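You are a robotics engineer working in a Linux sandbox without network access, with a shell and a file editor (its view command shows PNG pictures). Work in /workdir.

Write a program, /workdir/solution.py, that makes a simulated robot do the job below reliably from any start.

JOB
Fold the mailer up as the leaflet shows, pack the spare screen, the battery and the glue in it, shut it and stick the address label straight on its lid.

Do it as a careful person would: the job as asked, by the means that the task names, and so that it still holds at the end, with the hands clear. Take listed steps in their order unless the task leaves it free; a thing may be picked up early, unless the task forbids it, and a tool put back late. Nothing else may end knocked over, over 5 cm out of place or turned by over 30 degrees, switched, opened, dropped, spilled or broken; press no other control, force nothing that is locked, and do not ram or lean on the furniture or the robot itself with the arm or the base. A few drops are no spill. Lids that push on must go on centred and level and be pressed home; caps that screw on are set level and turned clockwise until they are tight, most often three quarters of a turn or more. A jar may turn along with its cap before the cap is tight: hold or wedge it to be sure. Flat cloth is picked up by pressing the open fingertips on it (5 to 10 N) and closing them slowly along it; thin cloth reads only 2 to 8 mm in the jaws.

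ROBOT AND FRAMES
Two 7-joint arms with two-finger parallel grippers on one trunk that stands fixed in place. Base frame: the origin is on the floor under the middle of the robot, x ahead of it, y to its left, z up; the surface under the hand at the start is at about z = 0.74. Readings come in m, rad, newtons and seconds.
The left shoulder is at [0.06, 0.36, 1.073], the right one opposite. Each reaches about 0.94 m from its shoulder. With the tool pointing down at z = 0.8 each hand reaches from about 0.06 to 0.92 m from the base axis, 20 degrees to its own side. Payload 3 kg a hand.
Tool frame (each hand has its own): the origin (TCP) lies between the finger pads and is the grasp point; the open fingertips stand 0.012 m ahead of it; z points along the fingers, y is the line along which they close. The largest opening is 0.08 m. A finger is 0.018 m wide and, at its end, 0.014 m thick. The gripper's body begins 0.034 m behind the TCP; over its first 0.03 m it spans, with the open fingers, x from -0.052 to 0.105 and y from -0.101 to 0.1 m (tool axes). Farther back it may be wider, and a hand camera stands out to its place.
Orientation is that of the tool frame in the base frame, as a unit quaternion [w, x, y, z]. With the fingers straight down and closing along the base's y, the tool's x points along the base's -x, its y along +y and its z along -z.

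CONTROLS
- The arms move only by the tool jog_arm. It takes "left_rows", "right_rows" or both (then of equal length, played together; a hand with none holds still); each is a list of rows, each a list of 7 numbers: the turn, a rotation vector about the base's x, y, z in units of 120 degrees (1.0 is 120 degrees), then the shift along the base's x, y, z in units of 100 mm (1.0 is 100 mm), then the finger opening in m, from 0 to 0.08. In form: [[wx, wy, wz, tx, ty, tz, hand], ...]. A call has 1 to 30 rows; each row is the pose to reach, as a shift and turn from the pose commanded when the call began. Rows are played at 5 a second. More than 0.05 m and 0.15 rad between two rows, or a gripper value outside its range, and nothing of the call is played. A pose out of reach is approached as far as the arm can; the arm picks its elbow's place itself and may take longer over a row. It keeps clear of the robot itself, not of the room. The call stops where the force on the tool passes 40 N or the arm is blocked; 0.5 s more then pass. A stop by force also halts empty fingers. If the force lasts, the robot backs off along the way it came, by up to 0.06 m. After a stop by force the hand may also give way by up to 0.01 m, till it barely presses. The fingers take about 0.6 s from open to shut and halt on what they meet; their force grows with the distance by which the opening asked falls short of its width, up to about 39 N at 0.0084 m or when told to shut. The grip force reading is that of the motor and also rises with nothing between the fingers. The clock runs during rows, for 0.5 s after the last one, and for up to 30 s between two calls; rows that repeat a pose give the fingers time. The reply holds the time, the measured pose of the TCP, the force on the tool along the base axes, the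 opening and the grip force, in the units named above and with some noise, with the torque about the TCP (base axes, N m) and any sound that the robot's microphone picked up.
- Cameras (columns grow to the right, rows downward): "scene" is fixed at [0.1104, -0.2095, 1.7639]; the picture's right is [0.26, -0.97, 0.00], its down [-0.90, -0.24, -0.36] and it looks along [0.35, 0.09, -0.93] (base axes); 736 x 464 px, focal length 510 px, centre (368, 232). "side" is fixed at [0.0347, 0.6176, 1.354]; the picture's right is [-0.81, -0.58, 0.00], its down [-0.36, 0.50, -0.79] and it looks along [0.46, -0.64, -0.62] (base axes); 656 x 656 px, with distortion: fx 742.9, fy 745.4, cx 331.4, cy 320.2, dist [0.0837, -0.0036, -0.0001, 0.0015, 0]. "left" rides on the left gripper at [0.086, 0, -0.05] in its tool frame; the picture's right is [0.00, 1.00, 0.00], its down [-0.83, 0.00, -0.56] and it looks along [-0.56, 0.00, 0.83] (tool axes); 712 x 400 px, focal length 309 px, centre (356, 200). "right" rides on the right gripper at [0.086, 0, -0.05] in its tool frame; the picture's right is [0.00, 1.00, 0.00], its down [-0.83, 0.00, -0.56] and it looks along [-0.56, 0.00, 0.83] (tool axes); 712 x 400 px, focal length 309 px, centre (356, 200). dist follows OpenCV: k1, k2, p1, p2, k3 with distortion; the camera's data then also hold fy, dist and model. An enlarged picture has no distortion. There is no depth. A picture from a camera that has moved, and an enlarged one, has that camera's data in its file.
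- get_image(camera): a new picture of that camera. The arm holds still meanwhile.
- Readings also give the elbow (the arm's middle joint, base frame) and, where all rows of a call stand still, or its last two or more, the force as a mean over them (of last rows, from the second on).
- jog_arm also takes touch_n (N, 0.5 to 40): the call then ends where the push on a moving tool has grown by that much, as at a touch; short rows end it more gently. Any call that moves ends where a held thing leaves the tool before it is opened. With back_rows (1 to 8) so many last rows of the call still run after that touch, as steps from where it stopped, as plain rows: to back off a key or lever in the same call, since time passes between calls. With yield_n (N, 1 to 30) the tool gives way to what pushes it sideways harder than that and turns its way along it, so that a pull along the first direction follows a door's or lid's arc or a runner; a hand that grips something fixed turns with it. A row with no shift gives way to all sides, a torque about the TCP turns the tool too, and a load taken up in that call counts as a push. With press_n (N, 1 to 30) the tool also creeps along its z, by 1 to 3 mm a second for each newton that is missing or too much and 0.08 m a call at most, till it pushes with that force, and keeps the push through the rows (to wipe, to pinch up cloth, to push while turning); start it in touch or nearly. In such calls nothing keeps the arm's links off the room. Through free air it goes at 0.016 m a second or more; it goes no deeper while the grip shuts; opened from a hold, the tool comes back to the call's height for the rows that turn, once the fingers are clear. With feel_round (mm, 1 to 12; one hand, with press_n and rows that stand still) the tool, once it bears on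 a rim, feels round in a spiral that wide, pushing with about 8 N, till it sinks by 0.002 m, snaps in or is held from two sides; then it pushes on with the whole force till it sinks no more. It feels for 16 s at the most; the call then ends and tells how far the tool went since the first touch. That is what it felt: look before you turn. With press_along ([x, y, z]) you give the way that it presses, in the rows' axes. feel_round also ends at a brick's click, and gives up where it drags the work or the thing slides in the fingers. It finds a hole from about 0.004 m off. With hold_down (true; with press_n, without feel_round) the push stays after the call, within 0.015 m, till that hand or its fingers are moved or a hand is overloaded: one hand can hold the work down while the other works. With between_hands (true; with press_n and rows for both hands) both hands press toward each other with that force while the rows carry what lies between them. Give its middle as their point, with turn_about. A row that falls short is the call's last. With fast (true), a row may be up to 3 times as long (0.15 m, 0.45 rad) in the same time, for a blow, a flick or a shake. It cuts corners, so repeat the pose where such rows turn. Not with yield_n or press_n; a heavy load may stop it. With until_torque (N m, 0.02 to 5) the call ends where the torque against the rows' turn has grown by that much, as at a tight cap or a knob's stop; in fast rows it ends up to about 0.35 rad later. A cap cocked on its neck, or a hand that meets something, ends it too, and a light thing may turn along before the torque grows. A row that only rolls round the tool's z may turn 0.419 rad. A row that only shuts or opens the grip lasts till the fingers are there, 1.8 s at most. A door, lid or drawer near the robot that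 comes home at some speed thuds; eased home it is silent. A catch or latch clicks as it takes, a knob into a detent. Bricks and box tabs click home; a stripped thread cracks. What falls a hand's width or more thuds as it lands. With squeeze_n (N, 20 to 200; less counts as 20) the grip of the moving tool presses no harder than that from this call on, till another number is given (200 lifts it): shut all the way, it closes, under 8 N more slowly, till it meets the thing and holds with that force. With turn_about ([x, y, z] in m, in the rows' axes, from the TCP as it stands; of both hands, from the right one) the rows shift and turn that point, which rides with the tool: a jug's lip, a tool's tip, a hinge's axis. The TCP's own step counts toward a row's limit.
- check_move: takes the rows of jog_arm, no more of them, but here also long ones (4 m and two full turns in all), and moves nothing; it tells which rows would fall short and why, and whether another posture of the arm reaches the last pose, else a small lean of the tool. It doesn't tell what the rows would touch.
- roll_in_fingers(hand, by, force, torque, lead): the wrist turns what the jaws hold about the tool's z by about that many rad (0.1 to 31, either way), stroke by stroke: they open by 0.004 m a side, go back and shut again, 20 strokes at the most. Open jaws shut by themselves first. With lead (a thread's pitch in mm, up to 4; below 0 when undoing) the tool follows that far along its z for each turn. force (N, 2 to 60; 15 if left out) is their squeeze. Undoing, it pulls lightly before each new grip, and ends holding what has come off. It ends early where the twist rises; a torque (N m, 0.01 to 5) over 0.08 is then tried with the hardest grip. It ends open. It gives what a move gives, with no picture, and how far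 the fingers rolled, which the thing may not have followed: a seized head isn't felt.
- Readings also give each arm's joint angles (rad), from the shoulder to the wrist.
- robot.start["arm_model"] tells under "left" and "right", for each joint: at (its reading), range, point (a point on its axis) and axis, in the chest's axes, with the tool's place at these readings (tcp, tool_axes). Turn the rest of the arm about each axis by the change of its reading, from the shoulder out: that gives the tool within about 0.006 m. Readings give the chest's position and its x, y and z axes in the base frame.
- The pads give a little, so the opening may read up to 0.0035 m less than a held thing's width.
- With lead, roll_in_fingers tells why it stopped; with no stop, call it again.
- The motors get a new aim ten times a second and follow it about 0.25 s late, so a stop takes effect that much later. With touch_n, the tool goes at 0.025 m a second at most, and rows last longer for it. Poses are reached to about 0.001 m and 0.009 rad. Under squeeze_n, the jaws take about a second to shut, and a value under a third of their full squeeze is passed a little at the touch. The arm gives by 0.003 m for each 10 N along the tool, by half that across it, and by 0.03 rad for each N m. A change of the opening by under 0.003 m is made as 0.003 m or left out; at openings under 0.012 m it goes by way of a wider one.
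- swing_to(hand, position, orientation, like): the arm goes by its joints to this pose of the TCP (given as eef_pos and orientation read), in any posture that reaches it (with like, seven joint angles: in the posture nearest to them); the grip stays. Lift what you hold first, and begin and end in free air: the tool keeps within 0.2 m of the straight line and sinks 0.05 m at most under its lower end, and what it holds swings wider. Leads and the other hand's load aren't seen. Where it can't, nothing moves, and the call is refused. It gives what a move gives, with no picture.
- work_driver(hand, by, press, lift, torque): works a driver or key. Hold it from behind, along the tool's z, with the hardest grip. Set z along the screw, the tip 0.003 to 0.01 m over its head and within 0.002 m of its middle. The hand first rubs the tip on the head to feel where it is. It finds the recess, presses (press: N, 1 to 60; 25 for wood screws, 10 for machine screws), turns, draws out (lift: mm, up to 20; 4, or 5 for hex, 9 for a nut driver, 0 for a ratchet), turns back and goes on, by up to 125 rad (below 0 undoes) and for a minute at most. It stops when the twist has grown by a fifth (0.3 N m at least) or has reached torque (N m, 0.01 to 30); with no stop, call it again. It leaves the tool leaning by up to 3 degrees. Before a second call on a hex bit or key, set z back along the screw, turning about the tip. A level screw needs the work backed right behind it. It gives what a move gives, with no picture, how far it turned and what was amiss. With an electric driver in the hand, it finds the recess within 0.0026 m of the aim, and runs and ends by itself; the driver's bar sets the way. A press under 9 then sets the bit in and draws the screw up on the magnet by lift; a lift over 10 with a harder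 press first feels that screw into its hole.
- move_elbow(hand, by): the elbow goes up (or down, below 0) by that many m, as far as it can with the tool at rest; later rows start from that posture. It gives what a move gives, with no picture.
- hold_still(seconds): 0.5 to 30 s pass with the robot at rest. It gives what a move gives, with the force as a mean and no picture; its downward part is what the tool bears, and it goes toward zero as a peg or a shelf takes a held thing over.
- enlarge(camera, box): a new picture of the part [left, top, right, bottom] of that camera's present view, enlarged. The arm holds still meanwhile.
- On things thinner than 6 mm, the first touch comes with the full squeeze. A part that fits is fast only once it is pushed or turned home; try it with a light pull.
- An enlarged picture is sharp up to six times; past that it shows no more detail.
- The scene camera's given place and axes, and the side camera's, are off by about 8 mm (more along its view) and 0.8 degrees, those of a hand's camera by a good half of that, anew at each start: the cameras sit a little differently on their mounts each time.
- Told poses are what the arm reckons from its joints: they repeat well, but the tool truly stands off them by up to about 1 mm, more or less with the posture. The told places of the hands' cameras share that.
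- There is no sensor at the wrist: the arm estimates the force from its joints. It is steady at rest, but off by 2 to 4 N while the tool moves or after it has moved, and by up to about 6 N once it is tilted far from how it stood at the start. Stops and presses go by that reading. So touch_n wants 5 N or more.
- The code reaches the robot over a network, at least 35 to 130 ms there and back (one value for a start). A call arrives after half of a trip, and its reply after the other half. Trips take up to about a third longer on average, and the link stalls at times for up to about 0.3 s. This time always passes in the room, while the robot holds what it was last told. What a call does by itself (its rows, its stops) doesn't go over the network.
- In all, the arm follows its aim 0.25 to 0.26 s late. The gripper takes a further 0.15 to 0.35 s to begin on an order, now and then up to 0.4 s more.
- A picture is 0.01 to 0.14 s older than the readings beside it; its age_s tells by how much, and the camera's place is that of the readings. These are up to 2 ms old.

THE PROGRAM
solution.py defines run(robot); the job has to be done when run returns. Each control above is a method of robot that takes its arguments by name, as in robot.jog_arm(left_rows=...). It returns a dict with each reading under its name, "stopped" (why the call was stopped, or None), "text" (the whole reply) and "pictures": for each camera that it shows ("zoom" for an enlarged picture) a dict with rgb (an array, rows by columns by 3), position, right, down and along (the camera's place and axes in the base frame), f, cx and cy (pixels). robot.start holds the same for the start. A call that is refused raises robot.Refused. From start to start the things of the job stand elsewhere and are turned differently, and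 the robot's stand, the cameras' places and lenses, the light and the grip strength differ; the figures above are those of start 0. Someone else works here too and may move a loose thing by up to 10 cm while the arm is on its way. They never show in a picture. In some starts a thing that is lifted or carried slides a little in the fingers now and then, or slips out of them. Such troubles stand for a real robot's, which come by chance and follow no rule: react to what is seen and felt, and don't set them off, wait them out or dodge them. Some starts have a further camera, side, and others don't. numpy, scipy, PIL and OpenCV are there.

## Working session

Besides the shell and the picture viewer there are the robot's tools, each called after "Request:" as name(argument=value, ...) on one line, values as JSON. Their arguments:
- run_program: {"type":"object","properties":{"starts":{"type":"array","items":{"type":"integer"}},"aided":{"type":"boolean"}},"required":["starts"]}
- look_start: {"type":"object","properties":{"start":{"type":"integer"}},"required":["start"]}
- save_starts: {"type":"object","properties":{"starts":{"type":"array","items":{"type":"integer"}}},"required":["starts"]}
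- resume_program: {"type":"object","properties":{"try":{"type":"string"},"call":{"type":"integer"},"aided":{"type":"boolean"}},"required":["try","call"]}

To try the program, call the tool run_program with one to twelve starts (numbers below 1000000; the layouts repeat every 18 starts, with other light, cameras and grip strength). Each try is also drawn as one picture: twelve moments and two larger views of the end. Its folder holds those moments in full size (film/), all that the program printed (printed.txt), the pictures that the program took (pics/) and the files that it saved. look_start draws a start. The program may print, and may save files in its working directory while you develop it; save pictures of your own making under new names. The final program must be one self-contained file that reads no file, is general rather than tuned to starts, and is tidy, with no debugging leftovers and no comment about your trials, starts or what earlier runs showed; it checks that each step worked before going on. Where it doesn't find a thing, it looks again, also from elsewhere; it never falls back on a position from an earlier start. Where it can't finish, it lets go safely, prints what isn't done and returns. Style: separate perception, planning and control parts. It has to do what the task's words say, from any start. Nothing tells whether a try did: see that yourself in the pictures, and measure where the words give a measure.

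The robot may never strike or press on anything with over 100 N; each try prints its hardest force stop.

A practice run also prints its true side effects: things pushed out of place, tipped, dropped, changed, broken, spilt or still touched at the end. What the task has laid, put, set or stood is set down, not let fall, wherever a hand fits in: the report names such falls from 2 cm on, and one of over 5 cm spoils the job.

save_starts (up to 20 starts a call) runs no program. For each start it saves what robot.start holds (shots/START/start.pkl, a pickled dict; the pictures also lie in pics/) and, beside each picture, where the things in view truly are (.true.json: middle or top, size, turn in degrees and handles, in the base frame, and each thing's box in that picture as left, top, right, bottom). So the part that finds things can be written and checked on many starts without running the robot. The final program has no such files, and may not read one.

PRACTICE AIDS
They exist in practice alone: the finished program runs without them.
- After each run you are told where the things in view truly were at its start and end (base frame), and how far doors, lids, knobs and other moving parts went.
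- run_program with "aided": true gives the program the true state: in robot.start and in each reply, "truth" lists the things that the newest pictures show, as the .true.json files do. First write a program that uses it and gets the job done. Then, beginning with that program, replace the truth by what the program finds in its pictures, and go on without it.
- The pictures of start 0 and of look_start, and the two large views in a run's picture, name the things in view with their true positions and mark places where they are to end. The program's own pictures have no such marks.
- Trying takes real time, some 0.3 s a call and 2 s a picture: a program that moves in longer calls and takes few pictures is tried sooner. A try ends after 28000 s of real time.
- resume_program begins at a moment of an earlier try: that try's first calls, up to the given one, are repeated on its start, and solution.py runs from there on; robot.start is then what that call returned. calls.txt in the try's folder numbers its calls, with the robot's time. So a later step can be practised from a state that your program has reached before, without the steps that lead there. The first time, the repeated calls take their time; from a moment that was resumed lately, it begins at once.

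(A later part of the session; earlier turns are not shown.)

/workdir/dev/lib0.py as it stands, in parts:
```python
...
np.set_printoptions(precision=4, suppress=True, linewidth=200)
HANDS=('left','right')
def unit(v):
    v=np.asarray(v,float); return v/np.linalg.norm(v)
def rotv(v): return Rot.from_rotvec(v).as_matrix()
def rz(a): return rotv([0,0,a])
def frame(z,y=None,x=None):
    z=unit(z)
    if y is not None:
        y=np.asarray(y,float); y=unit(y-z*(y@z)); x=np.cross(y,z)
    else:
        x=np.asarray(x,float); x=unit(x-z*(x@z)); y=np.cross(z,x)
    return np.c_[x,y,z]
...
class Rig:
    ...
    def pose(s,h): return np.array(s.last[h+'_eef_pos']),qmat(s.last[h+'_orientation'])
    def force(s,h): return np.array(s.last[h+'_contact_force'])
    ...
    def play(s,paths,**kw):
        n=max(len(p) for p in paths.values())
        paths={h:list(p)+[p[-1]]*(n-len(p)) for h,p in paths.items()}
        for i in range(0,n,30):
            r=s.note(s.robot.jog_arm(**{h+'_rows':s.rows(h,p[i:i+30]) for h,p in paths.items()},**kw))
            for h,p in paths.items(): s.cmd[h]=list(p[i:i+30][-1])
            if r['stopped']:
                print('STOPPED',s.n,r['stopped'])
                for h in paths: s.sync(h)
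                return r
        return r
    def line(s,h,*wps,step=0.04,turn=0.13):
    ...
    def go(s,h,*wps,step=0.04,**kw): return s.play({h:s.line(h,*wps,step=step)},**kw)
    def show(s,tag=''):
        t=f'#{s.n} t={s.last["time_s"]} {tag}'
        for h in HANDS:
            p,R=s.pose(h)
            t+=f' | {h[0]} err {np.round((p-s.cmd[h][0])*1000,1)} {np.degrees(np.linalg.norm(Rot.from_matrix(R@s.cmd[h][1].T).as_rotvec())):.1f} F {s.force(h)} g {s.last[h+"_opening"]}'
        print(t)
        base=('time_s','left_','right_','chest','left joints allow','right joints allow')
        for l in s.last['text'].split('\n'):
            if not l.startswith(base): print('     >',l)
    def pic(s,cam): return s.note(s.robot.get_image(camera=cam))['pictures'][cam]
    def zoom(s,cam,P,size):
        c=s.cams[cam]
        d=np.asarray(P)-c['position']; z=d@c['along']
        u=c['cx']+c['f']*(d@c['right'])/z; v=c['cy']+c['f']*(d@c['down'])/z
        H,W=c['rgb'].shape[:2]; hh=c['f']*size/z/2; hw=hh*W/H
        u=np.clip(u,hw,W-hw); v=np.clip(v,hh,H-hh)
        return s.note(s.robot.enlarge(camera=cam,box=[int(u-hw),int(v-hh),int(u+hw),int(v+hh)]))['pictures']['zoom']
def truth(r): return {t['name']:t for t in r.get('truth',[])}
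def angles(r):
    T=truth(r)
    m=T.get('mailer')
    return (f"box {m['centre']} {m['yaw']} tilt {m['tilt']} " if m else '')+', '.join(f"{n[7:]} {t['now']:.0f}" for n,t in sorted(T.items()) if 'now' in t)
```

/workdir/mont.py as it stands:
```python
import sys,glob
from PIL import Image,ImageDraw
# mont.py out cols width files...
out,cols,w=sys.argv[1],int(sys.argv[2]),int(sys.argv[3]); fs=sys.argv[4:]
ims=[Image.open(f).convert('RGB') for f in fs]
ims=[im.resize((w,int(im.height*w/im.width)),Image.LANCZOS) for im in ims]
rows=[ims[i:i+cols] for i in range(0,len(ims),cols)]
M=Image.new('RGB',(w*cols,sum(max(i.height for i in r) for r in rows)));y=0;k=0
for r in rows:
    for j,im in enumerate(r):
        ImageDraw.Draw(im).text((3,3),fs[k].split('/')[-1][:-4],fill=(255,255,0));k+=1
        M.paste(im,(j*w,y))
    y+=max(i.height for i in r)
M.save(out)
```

Request:
run_program(starts=[1], aided=true)

```text
start 1: the program ran to its end; ended at 22 s after 19 calls; force stops 0; side effects: order mailer is still touched; picture: runs/004_start1/film.png
truly, at the start (base frame, m): mailer middle [0.484, -0.069, 0.741], turned -106.0 degrees; spare screen middle [0.687, 0.115, 0.748], turned 41.0 degrees; mailer inside top [0.488, -0.07, 0.743], turned -106.0 degrees; battery middle [0.476, 0.242, 0.748], turned 47.0 degrees; glue middle [0.771, 0.228, 0.749], turned 178.0 degrees; address label middle [0.508, -0.504, 0.815], turned -70.0 degrees; mailer left inner wall middle [0.538, 0.115, 0.741], turned to -0.0 degrees (shut 90.0, open 0.0); mailer left wall top middle [0.528, 0.081, 0.741], turned to -0.0 degrees (shut 90.0, open 0.0); mailer left outer wall middle [0.518, 0.047, 0.741], turned to -0.0 degrees (shut 90.0, open 0.0); mailer left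 front ear middle [0.437, 0.056, 0.741], turned to -0.0 degrees (shut 90.0, open 0.0); mailer right wall top middle [0.44, -0.219, 0.741], turned to -0.0 degrees (shut 90.0, open 0.0); mailer right back ear middle [0.531, -0.194, 0.741], turned to 0.0 degrees (shut 90.0, open 0.0); mailer right inner wall middle [0.43, -0.253, 0.741], turned to -0.0 degrees (shut 90.0, open 0.0); mailer right outer wall middle [0.45, -0.185, 0.741], turned to -0.0 degrees (shut 90.0, open 0.0); mailer left back ear middle [0.591, 0.01, 0.741], turned to 0.0 degrees (shut 90.0, open 0.0); mailer right lid wing middle [0.61, -0.211, 0.741], turned to 0.0 degrees (shut 90.0, open 0.0)
truly, at the end (base frame, m): mailer middle [0.485, -0.069, 0.741], turned -106.0 degrees; spare screen middle [0.687, 0.115, 0.748], turned 41.0 degrees; mailer inside top [0.489, -0.07, 0.743], turned -106.0 degrees; battery middle [0.476, 0.242, 0.748], turned 47.0 degrees; glue middle [0.771, 0.228, 0.749], turned 178.0 degrees; address label middle [0.508, -0.504, 0.815], turned -70.0 degrees; mailer right inner wall middle [0.431, -0.253, 0.742], turned to -0.0 degrees (shut 90.0, open 0.0); mailer left outer wall middle [0.519, 0.047, 0.742], turned to 0.0 degrees (shut 90.0, open 0.0); mailer right wall top middle [0.44, -0.219, 0.742], turned to -0.0 degrees (shut 90.0, open 0.0); mailer front wall middle [0.407, -0.046, 0.742], turned to 0.0 degrees (shut 90.0, open 0.0); mailer back wall middle [0.563, -0.092, 0.741], turned to 0.0 degrees (shut 90.0, open 0.0); mailer left front ear middle [0.438, 0.056, 0.742], turned to 0.0 degrees (shut 90.0, open 0.0); mailer left back ear middle [0.592, 0.011, 0.742], turned to 0.0 degrees (shut 90.0, open 0.0); mailer right outer wall middle [0.451, -0.185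, 0.742], turned to 0.4 degrees (shut 90.0, open 0.0); mailer left wall top middle [0.529, 0.082, 0.742], turned to -0.0 degrees (shut 90.0, open 0.0); mailer right back ear middle [0.531, -0.194, 0.742], turned to 0.0 degrees (shut 90.0, open 0.0)
truly, parts that move: mailer left inner wall turns from 90 (shut) to 0 (open) degrees: -0 at the start, -0 to -0 on the way, -0 at the end; mailer left wall top turns from 90 (shut) to 0 (open) degrees: -0 at the start, -0 to -0 on the way, -0 at the end; mailer left outer wall turns from 90 (shut) to 0 (open) degrees: -0 at the start, -0 to -0 on the way, 0 at the end; mailer left front ear turns from 90 (shut) to 0 (open) degrees: -0 at the start, -0 to -0 on the way, 0 at the end; mailer right wall top turns from 90 (shut) to 0 (open) degrees: -0 at the start, -0 to -0 on the way, -0 at the end; mailer right back ear turns from 90 (shut) to 0 (open) degrees: 0 at the start, 0 to 0 on the way, 0 at the end; mailer right inner wall turns from 90 (shut) to 0 (open) degrees: -0 at the start, -0 to -0 on the way, -0 at the end; mailer right outer wall turns from 90 (shut) to 0 (open) degrees: -0 at the start, -0 to 0.4 on the way, 0.4 at the end
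0.0 F [-0.6  0.5 -0.7] g 0.0
box [0.484, -0.069, 0.741] -106.0 tilt 0 back wall -0, front wall 0, left back ear 0, left front ear 0, left outer wall 0, left wall top -0, right back ear 0, right inner wall -0, right outer wall 0, right wall top -0
#12 t=16.7 x 236 | l err [0.1 0.  0. ] 0.0 F [1.7 0.4 0.5] g 0.0 | r err [ 0.8 -0.4  0. ] 0.0 F [ 0.  -0.5 -0.3] g 0.0
box [0.485, -0.069, 0.741] -106.0 tilt 0 back wall 0, front wall 0, left back ear 0, left front ear 0, left outer wall 0, left wall top -0, right back ear 0, right inner wall -0, right outer wall 0, right wall top -0
#14 t=17.8 x 236 15 | l err [0.1 0.  0.1] 0.0 F [2.3 0.9 0.8] g 0.0 | r err [ 0.7 -0.3 -0.2] 0.0 F [ 0.6 -0.3 -0.7] g 0.0
box [0.485, -0.069, 0.741] -106.0 tilt 0 back wall -0, front wall 0, left back ear 0, left front ear 0, left outer wall 0, left wall top -0, right back ear 0, right inner wall -0, right outer wall 0, right wall top -0
#15 t=18.8 x 235.5 18 | l err [0.1 0.  0. ] 0.0 F [2.2 0.8 0.9] g 0.0 | r err [ 0.6  0.4 -0.6] 0.0 F [ 0.9 -0.5 -0.6] g 0.0
box [0.485, -0.069, 0.741] -106.0 tilt 0 back wall -0, front wall 0, left back ear 0, left front ear 0, left outer wall 0, left wall top -0, right back ear 0, right inner wall -0, right outer wall 0, right wall top -0
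#16 t=19.8 x 235 21 | l err [0.1 0.  0. ] 0.0 F [1.1 1.8 3.7] g 0.0 | r err [ 0.5 -0.3 -0.1] 0.0 F [ 1.1 -0.9 -0.1] g 0.0
box [0.485, -0.069, 0.741] -106.0 tilt 0 back wall -0, front wall 0, left back ear 0, left front ear 0, left outer wall 0, left wall top -0, right back ear 0, right inner wall -0, right outer wall 0, right wall top -0
#17 t=21.0 x 234 25 | l err [0.1 0.  0. ] 0.0 F [2.2 0.9 0.7] g 0.0 | r err [ 0.4 -0.3  0.1] 0.0 F [ 1.1 -0.5  0.1] g 0.0
box [0.485, -0.069, 0.742] -106.0 tilt 0 back wall 0, front wall 0, left back ear 0, left front ear 0, left outer wall 0, left wall top -0, right back ear 0, right inner wall -0, right outer wall 0, right wall top -0
#18 t=22.2 x 232 30 | l err [0.1 0.  0. ] 0.0 F [2.5 0.8 0.9] g 0.0 | r err [ 0.9 -0.1 -0.3] 0.0 F [ 1.3 -0.4 -0.1] g 0.0
box [0.485, -0.069, 0.741] -106.0 tilt 0 back wall 0, front wall 0, left back ear 0, left front ear 0, left outer wall 0, left wall top -0, right back ear 0, right inner wall -0, right outer wall 0, right wall top -0
box [0.485, -0.069, 0.741] -106.0 tilt 0 back wall 0, front wall 0, left back ear 0, left front ear 0, left outer wall 0, left wall top -0, right back ear 0, right inner wall -0, right outer wall 0, right wall top -0
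```

```bash
cd /workdir; R=$(ls -d runs/* | tail -1); cat $R/printed.txt; python3 mont.py pics/m.png 2 656 $R/pics/*zoom.png
```

```text
#1 t=4.4  | l err [-0.1 -0.2  0.2] 0.2 F [ 0.7  0.3 -0.7] g 0.0 | r err [-0.2 -0.6  0.2] 0.2 F [ 0.1 -0.4  0.4] g 0.0
STOPPED 2 stopped in row 8 (left hand): the force on the tool changed by as much as was asked; the commanded pose now lies on the row's line, as far along as the tool got
#2 t=6.5 left touch | l err [0. 0. 0.] 0.0 F [1.7 0.6 0.2] g 0.0 | r err [-0.1 -0.7  0.2] 0.2 F [ 0.2 -0.4  0.2] g 0.0
     > stopped in row 8 (left hand): the force on the tool changed by as much as was asked; the commanded pose now lies on the row's line, as far along as the tool got
[ 0.4952 -0.0308  0.7552]
STOPPED 3 stopped in row 9 (right hand): the force on the tool changed by as much as was asked; the commanded pose now lies on the row's line, as far along as the tool got
#3 t=8.9 right touch | l err [0.  0.  0.1] 0.0 F [1.7 0.4 0.5] g 0.0 | r err [0. 0. 0.] 0.0 F [ 0.2 -0.8  3. ] g 0.0
     > stopped in row 9 (right hand): the force on the tool changed by as much as was asked; the commanded pose now lies on the row's line, as far along as the tool got
[ 0.4384 -0.3164  0.7523]
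#4 t=9.7  | l err [0.1 0.  0. ] 0.0 F [1.8 0.4 0.5] g 0.0 | r err [ 0.6 -0.4 -0.4] 0.0 F [-0.1  0.3  0.9] g 0.0
#5 t=10.4  | l err [0.  0.  0.1] 0.0 F [1.7 0.4 0.5] g 0.0 | r err [ 0.5 -0.4  0. ] 0.0 F [0.4 0.4 0.9] g 0.0
#6 t=11.8 x 242 | l err [0.1 0.  0. ] 0.0 F [1.8 0.5 0.5] g 0.0 | r err [ 0.6 -0.6 -0.2] 0.0 F [0.1 0.3 0.6] g 0.0
box [0.484, -0.069, 0.741] -106.0 tilt 0 back wall 0, front wall 0, left back ear 0, left front ear 0, left outer wall 0, left wall top -0, right back ear 0, right inner wall -0, right outer wall 0, right wall top -0
#7 t=12.6 x 241 | l err [0.1 0.  0. ] 0.0 F [1.8 0.4 0.6] g 0.0 | r err [ 0.5 -0.5 -0.2] 0.0 F [0.  0.2 0.4] g 0.0
box [0.484, -0.069, 0.741] -106.0 tilt 0 back wall -0, front wall 0, left back ear 0, left front ear 0, left outer wall 0, left wall top -0, right back ear 0, right inner wall -0, right outer wall 0, right wall top -0
#8 t=13.4 x 240 | l err [0.1 0.  0. ] 0.0 F [1.7 0.4 0.5] g 0.0 | r err [ 0.2 -0.7  0. ] 0.0 F [-0.5 -0.2  0.2] g 0.0
box [0.484, -0.069, 0.741] -106.0 tilt 0 back wall -0, front wall 0, left back ear 0, left front ear 0, left outer wall 0, left wall top -0, right back ear 0, right inner wall -0, right outer wall 0, right wall top -0
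#9 t=14.2 x 239 | l err [0.1 0.  0. ] 0.0 F [1.8 0.4 0.5] g 0.0 | r err [ 0.2 -0.4 -0.1] 0.0 F [-0.7  0.2  0. ] g 0.0
box [0.484, -0.069, 0.741] -106.0 tilt 0 back wall -0, front wall 0, left back ear 0, left front ear 0, left outer wall 0, left wall top -0, right back ear 0, right inner wall -0, right outer wall 0, right wall top -0
#10 t=15.2 x 238 | l err [0.1 0.  0. ] 0.0 F [1.8 0.5 0.6] g 0.0 | r err [ 0.1 -0.4  0. ] 0.0 F [-0.2  0.2  0.1] g 0.0
box [0.484, -0.069, 0.741] -106.0 tilt 0 back wall -0, front wall 0, left back ear 0, left front ear 0, left outer wall 0, left wall top -0, right back ear 0, right inner wall -0, right outer wall 0, right wall top -0
#11 t=16.0 x 237 | l err [0.1 0.  0. ] 0.0 F [1.5 0.4 0.7] g 0.0 | r err [ 0.8 -0.5 -0.1] 0.0 F [-0.6  0.5 -0.7] g 0.0
box [0.484, -0.069, 0.741] -106.0 tilt 0 back wall -0, front wall 0, left back ear 0, left front ear 0, left outer wall 0, left wall top -0, right back ear 0, right inner wall -0, right outer wall 0, right wall top -0
#12 t=16.7 x 236 | l err [0.1 0.  0. ] 0.0 F [1.7 0.4 0.5] g 0.0 | r err [ 0.8 -0.4  0. ] 0.0 F [ 0.  -0.5 -0.3] g 0.0
box [0.485, -0.069, 0.741] -106.0 tilt 0 back wall 0, front wall 0, left back ear 0, left front ear 0, left outer wall 0, left wall top -0, right back ear 0, right inner wall -0, right outer wall 0, right wall top -0
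#14 t=17.8 x 236 15 | l err [0.1 0.  0.1] 0.0 F [2.3 0.9 0.8] g 0.0 | r err [ 0.7 -0.3 -0.2] 0.0 F [ 0.6 -0.3 -0.7] g 0.0
box [0.485, -0.069, 0.741] -106.0 tilt 0 back wall -0, front wall 0, left back ear 0, left front ear 0, left outer wall 0, left wall top -0, right back ear 0, right inner wall -0, right outer wall 0, right wall top -0
#15 t=18.8 x 235.5 18 | l err [0.1 0.  0. ] 0.0 F [2.2 0.8 0.9] g 0.0 | r err [ 0.6  0.4 -0.6] 0.0 F [ 0.9 -0.5 -0.6] g 0.0
box [0.485, -0.069, 0.741] -106.0 tilt 0 back wall -0, front wall 0, left back ear 0, left front ear 0, left outer wall 0, left wall top -0, right back ear 0, right inner wall -0, right outer wall 0, right wall top -0
#16 t=19.8 x 235 21 | l err [0.1 0.  0. ] 0.0 F [1.1 1.8 3.7] g 0.0 | r err [ 0.5 -0.3 -0.1] 0.0 F [ 1.1 -0.9 -0.1] g 0.0
box [0.485, -0.069, 0.741] -106.0 tilt 0 back wall -0, front wall 0, left back ear 0, left front ear 0, left outer wall 0, left wall top -0, right back ear 0, right inner wall -0, right outer wall 0, right wall top -0
#17 t=21.0 x 234 25 | l err [0.1 0.  0. ] 0.0 F [2.2 0.9 0.7] g 0.0 | r err [ 0.4 -0.3  0.1] 0.0 F [ 1.1 -0.5  0.1] g 0.0
box [0.485, -0.069, 0.742] -106.0 tilt 0 back wall 0, front wall 0, left back ear 0, left front ear 0, left outer wall 0, left wall top -0, right back ear 0, right inner wall -0, right outer wall 0, right wall top -0
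#18 t=22.2 x 232 30 | l err [0.1 0.  0. ] 0.0 F [2.5 0.8 0.9] g 0.0 | r err [ 0.9 -0.1 -0.3] 0.0 F [ 1.3 -0.4 -0.1] g 0.0
box [0.485, -0.069, 0.741] -106.0 tilt 0 back wall 0, front wall 0, left back ear 0, left front ear 0, left outer wall 0, left wall top -0, right back ear 0, right inner wall -0, right outer wall 0, right wall top -0
box [0.485, -0.069, 0.741] -106.0 tilt 0 back wall 0, front wall 0, left back ear 0, left front ear 0, left outer wall 0, left wall top -0, right back ear 0, right inner wall -0, right outer wall 0, right wall top -0
```

```bash
cd /workdir; python3 - <<'E'
s=open('dev/lib0.py').read()
s=s.replace("HANDS=('left','right')","""HANDS=('left','right')
_log=open('log.txt','w',buffering=1)
import builtins
def print(*a,**k): builtins.print(*a,**k,file=_log)
SHORT={'front wall':'F','back wall':'B','lid':'LID','tuck flap':'T'}
for _s in ('left','right'):
    for _n,_k in (('front ear','fe'),('back ear','be'),('outer wall','ow'),('wall top','top'),('inner wall','iw'),('lid wing','wing')): SHORT[_s+' '+_n]=_s[0].upper()+_k""")
s=s.replace("""', '.join(f"{n[7:]} {t['now']:.0f}" for n,t in sorted(T.items()) if 'now' in t)""","""' '.join(f"{SHORT[n[7:]]}={t['now']:.0f}" for n,t in sorted(T.items()) if 'now' in t and abs(t['now'])>0.5)""")
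s=s.replace("""t+=f' | {h[0]} err {np.round((p-s.cmd[h][0])*1000,1)} {np.degrees(np.linalg.norm(Rot.from_matrix(R@s.cmd[h][1].T).as_rotvec())):.1f} F {s.force(h)} g {s.last[h+"_opening"]}'
        print(t)""","""t+=f' | {h[0]} e{np.linalg.norm(p-s.cmd[h][0])*1000:.1f}/{np.degrees(np.linalg.norm(Rot.from_matrix(R@s.cmd[h][1].T).as_rotvec())):.1f} F'+','.join(f'{f:.0f}' for f in s.force(h))
        print(t,'|',angles(s.last))""")
s=s.replace("print('STOPPED',s.n,r['stopped'])","pass").replace("print('     >',l)","print('     >',l[:150])")
open('dev/lib0.py','w').write(s)
E
cat > dev/e2.py <<'E'
def run(robot):
    g=Rig(robot); g.cams=robot.start['pictures']
    T=truth(robot.start); m=T['mailer']; c=np.array(m['centre']); c[2]=0.74; M=rz(np.radians(m['yaw']))
    W=lambda x,y,z: c+M@np.array([x,y,z])/1000
    ex,ey=M[:,0],M[:,1]
    RL=frame([0,0,-1],x=-ex); RR=frame([0,0,-1],x=-ey)
    g.play({'left':g.line('left',(W(-40,0,150),RL,0),(W(-40,0,25),)),'right':g.line('right',(W(250,25,200),RR,0),(W(250,25,25),))}); g.show()
    g.go('left',(W(-40,0,11),),step=0.002); g.show('left press'); 
    g.go('right',(W(245,25,12.8),),step=0.003); g.show()
    for x in (240,238,237,236):
        g.go('right',(W(x,25,12.8),),step=0.002); g.show(f'x {x}')
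    # arc about the outer wall crease
    for a in (2,4,7,10,15,20):
        r=222-88.4; A=np.radians(a)
        g.go('right',(W(88.4+r*np.cos(A)+14,25,12.8+r*np.sin(A)),),step=0.004); g.show(f'a {a}')
    g.zoom('side',W(200,25,40),0.15)
E
cat dev/lib0.py dev/e2.py > solution.py
cat > last.sh <<'E'
#!/bin/bash
R=$(ls -d /workdir/runs/* | tail -1); echo $R; cat $R/log.txt; tail -15 $R/printed.txt
E
chmod +x last.sh
```

```text
(no output)
```

Request:
run_program(starts=[1], aided=true)

```text
start 1: the program ran to its end; ended at 18 s after 14 calls; force stops 0; side effects: order mailer is still touched; picture: runs/005_start1/film.png
truly, at the start (base frame, m): mailer middle [0.484, -0.069, 0.741], turned -106.0 degrees; spare screen middle [0.687, 0.115, 0.748], turned 41.0 degrees; mailer inside top [0.488, -0.07, 0.743], turned -106.0 degrees; battery middle [0.476, 0.242, 0.748], turned 47.0 degrees; glue middle [0.771, 0.228, 0.749], turned 178.0 degrees; address label middle [0.508, -0.504, 0.815], turned -70.0 degrees; mailer left inner wall middle [0.538, 0.115, 0.741], turned to -0.0 degrees (shut 90.0, open 0.0); mailer left wall top middle [0.528, 0.081, 0.741], turned to -0.0 degrees (shut 90.0, open 0.0); mailer left outer wall middle [0.518, 0.047, 0.741], turned to -0.0 degrees (shut 90.0, open 0.0); mailer left front ear middle [0.437, 0.056, 0.741], turned to -0.0 degrees (shut 90.0, open 0.0); mailer right wall top middle [0.44, -0.219, 0.741], turned to -0.0 degrees (shut 90.0, open 0.0); mailer right back ear middle [0.531, -0.194, 0.741], turned to 0.0 degrees (shut 90.0, open 0.0); mailer right inner wall middle [0.43, -0.253, 0.741], turned to -0.0 degrees (shut 90.0, open 0.0); mailer right outer wall middle [0.45, -0.185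, 0.741], turned to -0.0 degrees (shut 90.0, open 0.0); mailer left back ear middle [0.591, 0.01, 0.741], turned to 0.0 degrees (shut 90.0, open 0.0); mailer right lid wing middle [0.61, -0.211, 0.741], turned to 0.0 degrees (shut 90.0, open 0.0)
truly, at the end (base frame, m): mailer middle [0.485, -0.069, 0.741], turned -106.0 degrees; spare screen middle [0.687, 0.115, 0.748], turned 41.0 degrees; mailer inside top [0.488, -0.071, 0.743], turned -106.0 degrees; battery middle [0.476, 0.242, 0.748], turned 47.0 degrees; glue middle [0.771, 0.228, 0.749], turned 178.0 degrees; address label middle [0.508, -0.504, 0.815], turned -70.0 degrees; mailer right inner wall middle [0.43, -0.253, 0.743], turned to 1.0 degrees (shut 90.0, open 0.0); mailer left outer wall middle [0.519, 0.047, 0.741], turned to 0.0 degrees (shut 90.0, open 0.0); mailer front wall middle [0.407, -0.046, 0.742], turned to 0.0 degrees (shut 90.0, open 0.0); mailer back wall middle [0.563, -0.093, 0.741], turned to 0.0 degrees (shut 90.0, open 0.0); mailer right wall top middle [0.44, -0.22, 0.742], turned to 0.9 degrees (shut 90.0, open 0.0); mailer left front ear middle [0.438, 0.055, 0.742], turned to 0.0 degrees (shut 90.0, open 0.0); mailer left back ear middle [0.591, 0.01, 0.742], turned to 0.0 degrees (shut 90.0, open 0.0); mailer left wall top middle [0.529, 0.081, 0.742], turned to -0.0 degrees (shut 90.0, open 0.0); mailer right outer wall middle [0.45, -0.185, 0.741], turned to 0.0 degrees (shut 90.0, open 0.0); mailer right back ear middle [0.531, -0.194, 0.742], turned to 0.0 degrees (shut 90.0, open 0.0)
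truly, parts that move: mailer left inner wall turns from 90 (shut) to 0 (open) degrees: -0 at the start, -0 to -0 on the way, -0 at the end; mailer left wall top turns from 90 (shut) to 0 (open) degrees: -0 at the start, -0 to -0 on the way, -0 at the end; mailer left outer wall turns from 90 (shut) to 0 (open) degrees: -0 at the start, -0 to -0 on the way, 0 at the end; mailer left front ear turns from 90 (shut) to 0 (open) degrees: -0 at the start, -0 to -0 on the way, 0 at the end; mailer right wall top turns from 90 (shut) to 0 (open) degrees: -0 at the start, -0 to 1.4 on the way, 0.9 at the end; mailer right back ear turns from 90 (shut) to 0 (open) degrees: 0 at the start, 0 to 0 on the way, 0 at the end; mailer right inner wall turns from 90 (shut) to 0 (open) degrees: -0 at the start, -0 to 1.2 on the way, 1 at the end; mailer right outer wall turns from 90 (shut) to 0 (open) degrees: -0 at the start, -0 to 2.6 on the way, 0 at the end
```

```bash
cd /workdir; ./last.sh
```

```text
/workdir/runs/005_start1
#1 t=4.4  | l e0.3/0.2 F1,0,-1 | r e0.7/0.2 F0,-0,0 | box [0.484, -0.069, 0.741] -106.0 tilt 0 
#2 t=6.4 left press | l e4.2/0.1 F-0,3,8 | r e0.7/0.2 F0,-0,0 | box [0.484, -0.069, 0.741] -106.0 tilt 0 
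#3 t=8.0  | l e4.2/0.1 F-0,3,9 | r e0.5/0.2 F1,-0,2 | box [0.484, -0.069, 0.741] -106.0 tilt 0 
#4 t=9.1 x 240 | l e4.2/0.1 F-0,3,9 | r e0.7/0.2 F-0,-1,1 | box [0.484, -0.069, 0.741] -106.0 tilt 0 
#5 t=9.9 x 238 | l e4.2/0.1 F-0,2,9 | r e0.3/0.2 F1,-1,1 | box [0.484, -0.069, 0.741] -106.0 tilt 0 
#6 t=10.7 x 237 | l e4.2/0.1 F-0,3,9 | r e0.5/0.2 F2,-1,1 | box [0.484, -0.069, 0.741] -106.0 tilt 0 
#7 t=11.5 x 236 | l e4.2/0.1 F-0,3,9 | r e0.7/0.2 F0,-3,1 | box [0.484, -0.069, 0.741] -106.0 tilt 0 
#8 t=12.5 a 2 | l e4.2/0.1 F-0,3,9 | r e0.5/0.2 F2,-3,0 | box [0.485, -0.069, 0.741] -106.0 tilt 0 Row=1
#9 t=13.5 a 4 | l e4.2/0.1 F0,2,8 | r e0.5/0.3 F1,-3,-1 | box [0.485, -0.069, 0.741] -106.0 tilt 0 Riw=1 Row=3 Rtop=1
#10 t=14.4 a 7 | l e4.2/0.1 F-0,2,9 | r e0.8/0.2 F1,1,-0 | box [0.484, -0.069, 0.741] -106.0 tilt 0 Riw=1 Rtop=1
#11 t=15.4 a 10 | l e4.2/0.1 F0,3,9 | r e0.3/0.2 F0,-0,-0 | box [0.485, -0.069, 0.741] -106.0 tilt 0 Riw=1 Rtop=1
#12 t=16.6 a 15 | l e4.2/0.1 F0,2,8 | r e0.7/0.2 F1,-0,-0 | box [0.485, -0.069, 0.741] -106.0 tilt 0 Riw=1 Rtop=1
#13 t=17.8 a 20 | l e4.2/0.1 F0,2,8 | r e0.5/0.2 F1,-2,-1 | box [0.485, -0.069, 0.741] -106.0 tilt 0 Riw=1 Rtop=1
```

```bash
cd /workdir; cat > dev/e3.py <<'E'
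def run(robot):
    g=Rig(robot); g.cams=robot.start['pictures']
    T=truth(robot.start); m=T['mailer']; c=np.array(m['centre']); c[2]=0.74; M=rz(np.radians(m['yaw']))
    W=lambda x,y,z: c+M@np.array([x,y,z])/1000
    ex,ey,ez=M.T
    RL=frame([0,0,-1],y=ey,x=None) if False else frame([0,0,-1],x=-ex)
    def pad(r,z,tau,op=0.08,y=20):
        t=np.radians(tau); zz=-np.sin(t)*ex-np.cos(t)*ez; u=np.cos(t)*ex-np.sin(t)*ez
        return (W(r,y,z)-0.012*zz-op/2*u, frame(zz,x=-ey), op)
    g.play({'left':g.line('left',(W(-40,0,150),RL,0),(W(-40,0,25),)),'right':g.line('right',pad(235,150,5),pad(235,15,5))}); g.show()
    g.go('left',(W(-40,0,10),),step=0.003); g.show('left press'); 
    g.go('right',pad(230,1.7,5),step=0.003); g.show()
    for x in (226,224,223,222):
        g.go('right',pad(x,1.7,5),step=0.002); g.show(f'x {x}')
    for a in (2,4,7,10,15,20,25):
        r=222-88.4; A=np.radians(a)
        g.go('right',pad(88.4+r*np.cos(A),1.7+r*np.sin(A),5),step=0.004); g.show(f'a {a}')
    g.zoom('side',W(200,25,40),0.2)
    g.go('right',pad(235,60,5),step=0.004); g.show(f'rel')
    g.zoom('side',W(200,25,40),0.2)
E
cat dev/lib0.py dev/e3.py > solution.py
```

```text
(no output)
```

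Request:
run_program(starts=[1], aided=true)

```text
start 1: the program ran to its end; ended at 21 s after 17 calls; force stops 0; side effects: order mailer is still touched; picture: runs/006_start1/film.png
truly, at the start (base frame, m): mailer middle [0.484, -0.069, 0.741], turned -106.0 degrees; spare screen middle [0.687, 0.115, 0.748], turned 41.0 degrees; mailer inside top [0.488, -0.07, 0.743], turned -106.0 degrees; battery middle [0.476, 0.242, 0.748], turned 47.0 degrees; glue middle [0.771, 0.228, 0.749], turned 178.0 degrees; address label middle [0.508, -0.504, 0.815], turned -70.0 degrees; mailer left inner wall middle [0.538, 0.115, 0.741], turned to -0.0 degrees (shut 90.0, open 0.0); mailer left wall top middle [0.528, 0.081, 0.741], turned to -0.0 degrees (shut 90.0, open 0.0); mailer left outer wall middle [0.518, 0.047, 0.741], turned to -0.0 degrees (shut 90.0, open 0.0); mailer left front ear middle [0.437, 0.056, 0.741], turned to -0.0 degrees (shut 90.0, open 0.0); mailer right wall top middle [0.44, -0.219, 0.741], turned to -0.0 degrees (shut 90.0, open 0.0); mailer right back ear middle [0.531, -0.194, 0.741], turned to 0.0 degrees (shut 90.0, open 0.0); mailer right inner wall middle [0.43, -0.253, 0.741], turned to -0.0 degrees (shut 90.0, open 0.0); mailer right outer wall middle [0.45, -0.185, 0.741], turned to -0.0 degrees (shut 90.0, open 0.0); mailer left back ear middle [0.591, 0.01, 0.741], turned to 0.0 degrees (shut 90.0, open 0.0); mailer right lid wing middle [0.61, -0.211, 0.741], turned to 0.0 degrees (shut 90.0, open 0.0)
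truly, at the end (base frame, m): mailer middle [0.485, -0.069, 0.741], turned -106.0 degrees; spare screen middle [0.687, 0.115, 0.748], turned 41.0 degrees; mailer inside top [0.488, -0.07, 0.743], turned -106.0 degrees; battery middle [0.476, 0.242, 0.748], turned 47.0 degrees; glue middle [0.771, 0.228, 0.749], turned 178.0 degrees; address label middle [0.508, -0.504, 0.815], turned -70.0 degrees; mailer right inner wall middle [0.43, -0.253, 0.744], turned to 1.3 degrees (shut 90.0, open 0.0); mailer left outer wall middle [0.519, 0.047, 0.741], turned to 0.0 degrees (shut 90.0, open 0.0); mailer right wall top middle [0.44, -0.22, 0.742], turned to 1.2 degrees (shut 90.0, open 0.0); mailer front wall middle [0.407, -0.046, 0.741], turned to 0.0 degrees (shut 90.0, open 0.0); mailer back wall middle [0.563, -0.092, 0.741], turned to 0.0 degrees (shut 90.0, open 0.0); mailer left front ear middle [0.438, 0.055, 0.742], turned to 0.0 degrees (shut 90.0, open 0.0); mailer left back ear middle [0.591, 0.01, 0.741], turned to 0.0 degrees (shut 90.0, open 0.0); mailer right outer wall middle [0.45, -0.185, 0.742], turned to 0.4 degrees (shut 90.0, open 0.0); mailer left wall top middle [0.529, 0.081, 0.742], turned to -0.0 degrees (shut 90.0, open 0.0); mailer right back ear middle [0.531, -0.194, 0.742], turned to 0.0 degrees (shut 90.0, open 0.0)
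truly, parts that move: mailer left inner wall turns from 90 (shut) to 0 (open) degrees: -0 at the start, -0 to -0 on the way, -0 at the end; mailer left wall top turns from 90 (shut) to 0 (open) degrees: -0 at the start, -0 to -0 on the way, -0 at the end; mailer left outer wall turns from 90 (shut) to 0 (open) degrees: -0 at the start, -0 to -0 on the way, 0 at the end; mailer left front ear turns from 90 (shut) to 0 (open) degrees: -0 at the start, -0 to -0 on the way, 0 at the end; mailer right wall top turns from 90 (shut) to 0 (open) degrees: -0 at the start, -0 to 1.2 on the way, 1.2 at the end; mailer right back ear turns from 90 (shut) to 0 (open) degrees: 0 at the start, 0 to 0 on the way, 0 at the end; mailer right inner wall turns from 90 (shut) to 0 (open) degrees: -0 at the start, -0 to 1.3 on the way, 1.3 at the end; mailer right outer wall turns from 90 (shut) to 0 (open) degrees: -0 at the start, -0 to 1.4 on the way, 0.4 at the end
```

```bash
cd /workdir; ./last.sh;  R=$(ls -d runs/* | tail -1); python3 mont.py pics/m.png 2 656 $R/pics/*zoom.png
```

```text
/workdir/runs/006_start1
#1 t=4.4  | l e0.2/0.2 F1,0,-0 | r e0.5/0.2 F1,-1,-0 | box [0.484, -0.069, 0.741] -106.0 tilt 0 
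#2 t=6.0 left press | l e5.1/0.1 F-2,4,10 | r e0.7/0.3 F1,-0,-0 | box [0.484, -0.069, 0.741] -106.0 tilt 0 
#3 t=7.5  | l e5.0/0.1 F-2,4,10 | r e0.6/0.3 F1,-1,2 | box [0.484, -0.069, 0.741] -106.0 tilt 0 
#4 t=8.5 x 226 | l e5.0/0.1 F-1,4,10 | r e0.7/0.3 F1,-1,1 | box [0.484, -0.069, 0.741] -106.0 tilt 0 
#5 t=9.3 x 224 | l e5.0/0.1 F-1,4,10 | r e0.6/0.2 F1,-1,0 | box [0.484, -0.069, 0.741] -106.0 tilt 0 
#6 t=10.1 x 223 | l e5.0/0.1 F-1,3,10 | r e0.2/0.3 F0,-2,0 | box [0.484, -0.069, 0.741] -106.0 tilt 0 
#7 t=10.9 x 222 | l e5.0/0.1 F-1,4,10 | r e1.0/0.3 F0,-4,1 | box [0.484, -0.069, 0.741] -106.0 tilt 0 
#8 t=11.9 a 2 | l e5.1/0.1 F-1,3,10 | r e0.9/0.3 F0,-2,-0 | box [0.484, -0.069, 0.741] -106.0 tilt 0 Row=1 Rtop=1
#9 t=12.8 a 4 | l e5.0/0.1 F-1,3,10 | r e0.8/0.2 F1,-0,0 | box [0.484, -0.069, 0.741] -106.0 tilt 0 Riw=1 Rtop=1
#10 t=13.8 a 7 | l e5.1/0.1 F-1,4,10 | r e0.4/0.3 F1,0,0 | box [0.484, -0.069, 0.741] -106.0 tilt 0 Riw=1 Rtop=1
#11 t=14.8 a 10 | l e5.1/0.1 F-1,4,10 | r e0.5/0.3 F0,0,0 | box [0.484, -0.069, 0.741] -106.0 tilt 0 Riw=1 Rtop=1
#12 t=16.0 a 15 | l e5.1/0.1 F-0,3,10 | r e0.2/0.2 F0,1,-2 | box [0.485, -0.069, 0.741] -106.0 tilt 0 Riw=1 Rtop=1
#13 t=17.2 a 20 | l e5.1/0.1 F-0,3,10 | r e0.7/0.3 F1,-1,-0 | box [0.485, -0.069, 0.741] -106.0 tilt 0 Riw=1 Rtop=1
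#14 t=18.3 a 25 | l e5.1/0.1 F-1,3,10 | r e0.2/0.2 F0,-1,-1 | box [0.485, -0.069, 0.741] -106.0 tilt 0 Riw=1 Rtop=1
#16 t=20.4 rel | l e5.1/0.1 F-1,3,10 | r e0.2/0.3 F2,1,1 | box [0.485, -0.069, 0.741] -106.0 tilt 0 Riw=1 Rtop=1
```

View /workdir/pics/m.png

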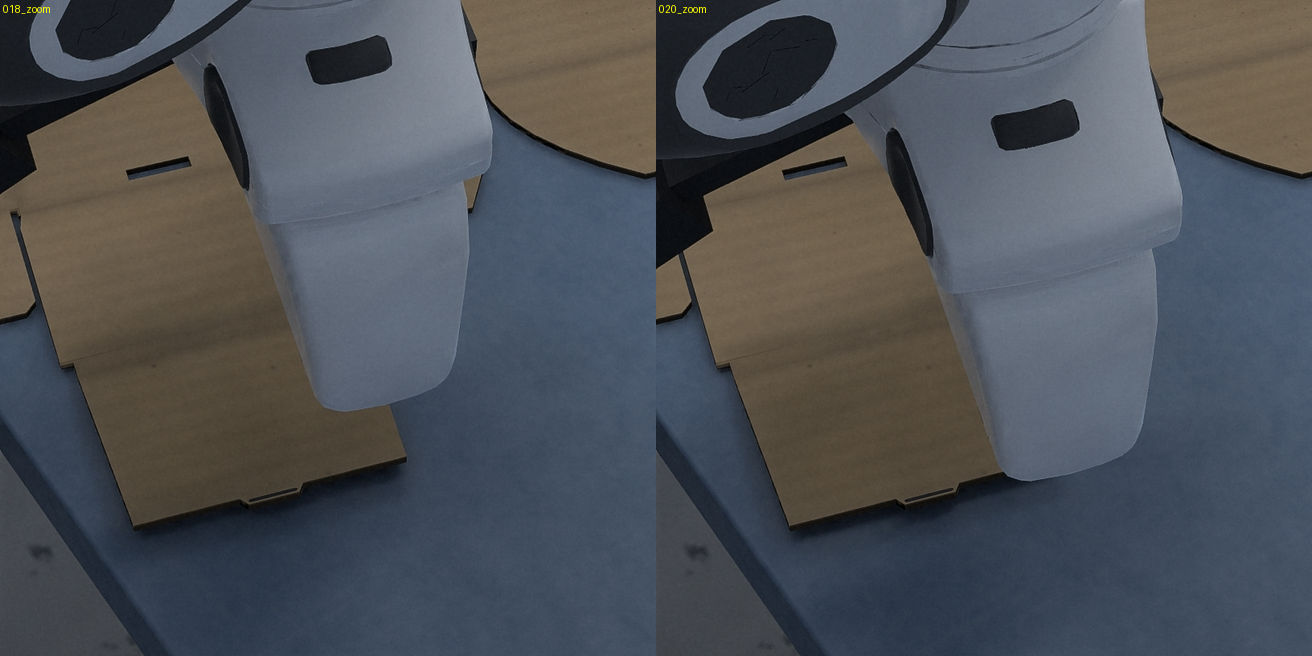

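```bash
cd /workdir; cat > dev/e4.py <<'E'
def run(robot):
    g=Rig(robot); g.cams=robot.start['pictures']
    D=frame([0,0,-1],y=[0,1,0])
    P=np.array([0.62,-0.33,0.74])
    g.go('right',(P+[0,0,0.15],D,0))
    for ax,deg in [(1,0),(1,10),(1,20),(1,30),(1,40),(1,-10),(1,-20),(0,5),(0,10),(0,20),(0,-10)]:
        R=rotv(np.eye(3)[ax]*np.radians(-deg))@D
        V=np.array([[x,y,0.012] for x in(-.009,.009) for y in (-.014,.014)])@R.T
        h=-V[:,2].min()
        g.go('right',(P+[0,0,0.03],R,0),(P+[0,0,h+0.003],),(P+[0,0,h-0.003],R,0,0.002))
        p,Rm=g.pose('right'); V=np.array([[x,y,0.012] for x in(-.009,.009) for y in (-.014,.014)])@Rm.T
        print(ax,deg,'tool z',Rm[:,2],'x',Rm[:,0],'height',round((p[2]-0.74)*1000,2),'box model',round(-V[:,2].min()*1000,2),g.force('right'))
        g.go('right',(P+[0,0,0.03],))
    g.go('right',(P+[0,0,0.15],D,0.08))
    T=truth(robot.start); m=T['mailer']; c=np.array(m['centre']); c[2]=0.74; M=rz(np.radians(m['yaw']))
    W=lambda x,y,z: c+M@np.array([x,y,z])/1000
    ex,ey,ez=M.T
    RL=frame([0,0,-1],x=-ex)
    def pad(r,z,tau,op=0.08,y=20):
        t=np.radians(tau); zz=-np.sin(t)*ex-np.cos(t)*ez; u=np.cos(t)*ex-np.sin(t)*ez
        return (W(r,y,z)-0.012*zz-op/2*u, frame(zz,x=-ey), op)
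    g.play({'left':g.line('left',(W(-40,0,150),RL,0),(W(-40,0,25),)),'right':g.line('right',pad(235,150,3),pad(235,15,3))}); g.show()
    g.go('left',(W(-40,0,10),),step=0.003); g.show('left press'); 
    g.go('right',pad(230,0.9,3),step=0.003); g.show()
    g.go('right',pad(221.5,0.9,3),step=0.002); g.show()
    for x,z in ((220.5,4),(219.5,8),(218,14),(216,20),(212,30),(206,40)):
        g.go('right',pad(x,z,3),step=0.003); g.show(f'{x} {z}')
    g.zoom('side',W(200,25,40),0.2)
    g.go('right',pad(235,40,3),step=0.004); g.show(f'rel')
    g.go('right',pad(235,140,3)); g.show(f'rel')
E
cat dev/lib0.py dev/e4.py > solution.py
```

```text
(no output)
```

Request:
run_program(starts=[1], aided=true)

```text
start 1: the program ran to its end; ended at 53 s after 37 calls; force stops 1, the hardest at 40 N; side effects: order mailer is still touched; picture: runs/007_start1/film.png
truly, at the start (base frame, m): mailer middle [0.484, -0.069, 0.741], turned -106.0 degrees; spare screen middle [0.687, 0.115, 0.748], turned 41.0 degrees; mailer inside top [0.488, -0.07, 0.743], turned -106.0 degrees; battery middle [0.476, 0.242, 0.748], turned 47.0 degrees; glue middle [0.771, 0.228, 0.749], turned 178.0 degrees; address label middle [0.508, -0.504, 0.815], turned -70.0 degrees; mailer left inner wall middle [0.538, 0.115, 0.741], turned to -0.0 degrees (shut 90.0, open 0.0); mailer left wall top middle [0.528, 0.081, 0.741], turned to -0.0 degrees (shut 90.0, open 0.0); mailer left outer wall middle [0.518, 0.047, 0.741], turned to -0.0 degrees (shut 90.0, open 0.0); mailer left front ear middle [0.437, 0.056, 0.741], turned to -0.0 degrees (shut 90.0, open 0.0); mailer right wall top middle [0.44, -0.219, 0.741], turned to -0.0 degrees (shut 90.0, open 0.0);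 mailer right back ear middle [0.531, -0.194, 0.741], turned to 0.0 degrees (shut 90.0, open 0.0); mailer right inner wall middle [0.43, -0.253, 0.741], turned to -0.0 degrees (shut 90.0, open 0.0); mailer right outer wall middle [0.45, -0.185, 0.741], turned to -0.0 degrees (shut 90.0, open 0.0); mailer left back ear middle [0.591, 0.01, 0.741], turned to 0.0 degrees (shut 90.0, open 0.0); mailer right lid wing middle [0.61, -0.211, 0.741], turned to 0.0 degrees (shut 90.0, open 0.0)
truly, at the end (base frame, m): mailer middle [0.484, -0.069, 0.741], turned -106.0 degrees; spare screen middle [0.687, 0.115, 0.748], turned 41.0 degrees; mailer inside top [0.488, -0.071, 0.743], turned -106.0 degrees; battery middle [0.476, 0.242, 0.748], turned 47.0 degrees; glue middle [0.771, 0.228, 0.749], turned 178.0 degrees; address label middle [0.506, -0.505, 0.815], turned -68.0 degrees; mailer left outer wall middle [0.519, 0.047, 0.741], turned to 0.0 degrees (shut 90.0, open 0.0); mailer front wall middle [0.407, -0.046, 0.742], turned to 0.0 degrees (shut 90.0, open 0.0); mailer back wall middle [0.563, -0.093, 0.741], turned to 0.0 degrees (shut 90.0, open 0.0); mailer left front ear middle [0.438, 0.055, 0.742], turned to 0.0 degrees (shut 90.0, open 0.0); mailer left back ear middle [0.591, 0.01, 0.742], turned to 0.0 degrees (shut 90.0, open 0.0); mailer left wall top middle [0.529, 0.081, 0.742], turned to -0.0 degrees (shut 90.0, open 0.0); mailer left inner wall middle [0.539, 0.115, 0.742], turned to -0.0 degrees (shut 90.0, open 0.0); mailer right outer wall middle [0.45, -0.185, 0.741], turned to 0.0 degrees (shut 90.0, open 0.0); mailer lid middle [0.639, -0.115, 0.742], turned to -0.0 degrees (shut 90.0, open 0.0); mailer right front ear middle [0.378, -0.149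, 0.742], turned to 0.0 degrees (shut 90.0, open 0.0)
truly, parts that move: mailer left inner wall turns from 90 (shut) to 0 (open) degrees: -0 at the start, -0 to -0 on the way, -0 at the end; mailer left wall top turns from 90 (shut) to 0 (open) degrees: -0 at the start, -0 to -0 on the way, -0 at the end; mailer left outer wall turns from 90 (shut) to 0 (open) degrees: -0 at the start, -0 to -0 on the way, 0 at the end; mailer left front ear turns from 90 (shut) to 0 (open) degrees: -0 at the start, -0 to -0 on the way, 0 at the end; mailer right wall top turns from 90 (shut) to 0 (open) degrees: -0 at the start, -0 to -0 on the way, -0 at the end; mailer right back ear turns from 90 (shut) to 0 (open) degrees: 0 at the start, 0 to 0 on the way, 0 at the end; mailer right inner wall turns from 90 (shut) to 0 (open) degrees: -0 at the start, -0 to -0 on the way, -0 at the end; mailer right outer wall turns from 90 (shut) to 0 (open) degrees: -0 at the start, -0 to -0 on the way, 0 at the end
```

```bash
cd /workdir; ./last.sh
```

```text
/workdir/runs/007_start1
1 0 tool z [ 0.002  0.    -1.   ] x [-1.    -0.004 -0.002] height 12.3 box model 12.02 [-1.9 -0.8  8.5]
1 10 tool z [ 0.1695 -0.0018 -0.9855] x [-0.9855 -0.0022 -0.1694] height 13.8 box model 13.38 [-2.3 -0.3  7.6]
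1 20 tool z [ 0.3295 -0.0259 -0.9438] x [-0.944  -0.0267 -0.3289] height 18.5 box model 14.75 [ 6.4  2.6 12.2]
1 30 tool z [ 0.4705 -0.0446 -0.8813] x [-0.8818 -0.0605 -0.4677] height 26.8 box model 15.73 [ 0.7 -0.5  0.9]
1 40 tool z [ 0.5763 -0.0161 -0.8171] x [-0.8162 -0.0617 -0.5744] height 37.1 box model 15.66 [11.2  1.9 12.2]
1 -10 tool z [-0.2361 -0.0141 -0.9716] x [-0.9715 -0.0164  0.2364] height 28.8 box model 13.92 [ 1.5 -1.5  1.7]
1 -20 tool z [-0.4011 -0.0061 -0.916 ] x [-0.9158 -0.0192  0.4012] height 30.2 box model 14.63 [ 1.2 -0.9  1.6]
0 5 tool z [-0.0634 -0.0923 -0.9937] x [-0.9979 -0.009   0.0645] height 28.7 box model 13.79 [-0.4 -0.4  2.1]
0 10 tool z [-0.0689 -0.1834 -0.9806] x [-0.9975 -0.0015  0.0704] height 30.1 box model 14.96 [-0.1 -1.   1.2]
0 20 tool z [-0.0688 -0.3481 -0.9349] x [-0.9976  0.0124  0.0688] height 31.6 box model 16.71 [-0.2 -0.5  1.7]
0 -10 tool z [-0.0677  0.1665 -0.9837] x [-0.9975 -0.0294  0.0637] height 30.1 box model 14.73 [ 0.  -0.4  1.4]
#25 t=37.7  | l e0.7/0.3 F1,0,0 | r e19.5/3.9 F0,-1,1 | box [0.484, -0.069, 0.741] -106.0 tilt 0 
     > stops so far: 1, the hardest at 40 N
#26 t=39.2 left press | l e5.3/0.1 F-2,5,11 | r e19.5/3.9 F0,-1,1 | box [0.484, -0.069, 0.741] -106.0 tilt 0 
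     > stops so far: 1, the hardest at 40 N
#27 t=40.8  | l e5.2/0.1 F-2,5,12 | r e18.7/3.9 F-1,-0,2 | box [0.484, -0.069, 0.741] -106.0 tilt 0 
     > stops so far: 1, the hardest at 40 N
#28 t=42.4  | l e5.2/0.2 F-3,5,12 | r e18.8/3.9 F0,-1,0 | box [0.484, -0.069, 0.741] -106.0 tilt 0 
     > stops so far: 1, the hardest at 40 N
#29 t=43.4 220.5 4 | l e5.2/0.2 F-2,4,12 | r e19.1/3.9 F-0,-0,0 | box [0.484, -0.069, 0.741] -106.0 tilt 0 
     > stops so far: 1, the hardest at 40 N
#30 t=44.4 219.5 8 | l e5.3/0.2 F-2,4,11 | r e19.5/3.9 F1,-1,-0 | box [0.484, -0.069, 0.741] -106.0 tilt 0 
     > stops so far: 1, the hardest at 40 N
#31 t=45.6 218 14 | l e5.3/0.2 F-2,4,12 | r e19.0/3.9 F0,-2,0 | box [0.484, -0.069, 0.741] -106.0 tilt 0 
     > stops so far: 1, the hardest at 40 N
#32 t=46.7 216 20 | l e5.3/0.2 F-2,4,11 | r e18.9/3.9 F-0,-1,0 | box [0.484, -0.069, 0.741] -106.0 tilt 0 
     > stops so far: 1, the hardest at 40 N
#33 t=48.1 212 30 | l e5.2/0.2 F-2,4,11 | r e18.8/3.9 F1,0,0 | box [0.484, -0.069, 0.741] -106.0 tilt 0 
     > stops so far: 1, the hardest at 40 N
#34 t=49.5 206 40 | l e5.3/0.2 F-1,5,13 | r e19.5/3.9 F1,-1,1 | box [0.484, -0.069, 0.741] -106.0 tilt 0 
     > stops so far: 1, the hardest at 40 N
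#36 t=51.9 rel | l e5.3/0.2 F0,4,11 | r e18.4/3.9 F0,0,-1 | box [0.484, -0.069, 0.741] -106.0 tilt 0 
     > stops so far: 1, the hardest at 40 N
#37 t=53.1 rel | l e5.3/0.2 F1,4,10 | r e18.8/3.8 F1,-0,-1 | box [0.484, -0.069, 0.741] -106.0 tilt 0 
     > stops so far: 1, the hardest at 40 N
```

```bash
cd /workdir; python3 - <<'E'
s=open('dev/e4.py').read()
a,b=s.split("    T=truth(robot.start)")
a=a.replace("'right'","'left'").replace("[0.62,-0.33,0.74]","[0.58,0.42,0.74]")
open('dev/e4.py','w').write(a+"    T=truth(robot.start)"+b)
E
cat dev/lib0.py dev/e4.py > solution.py
```

```text
(no output)
```

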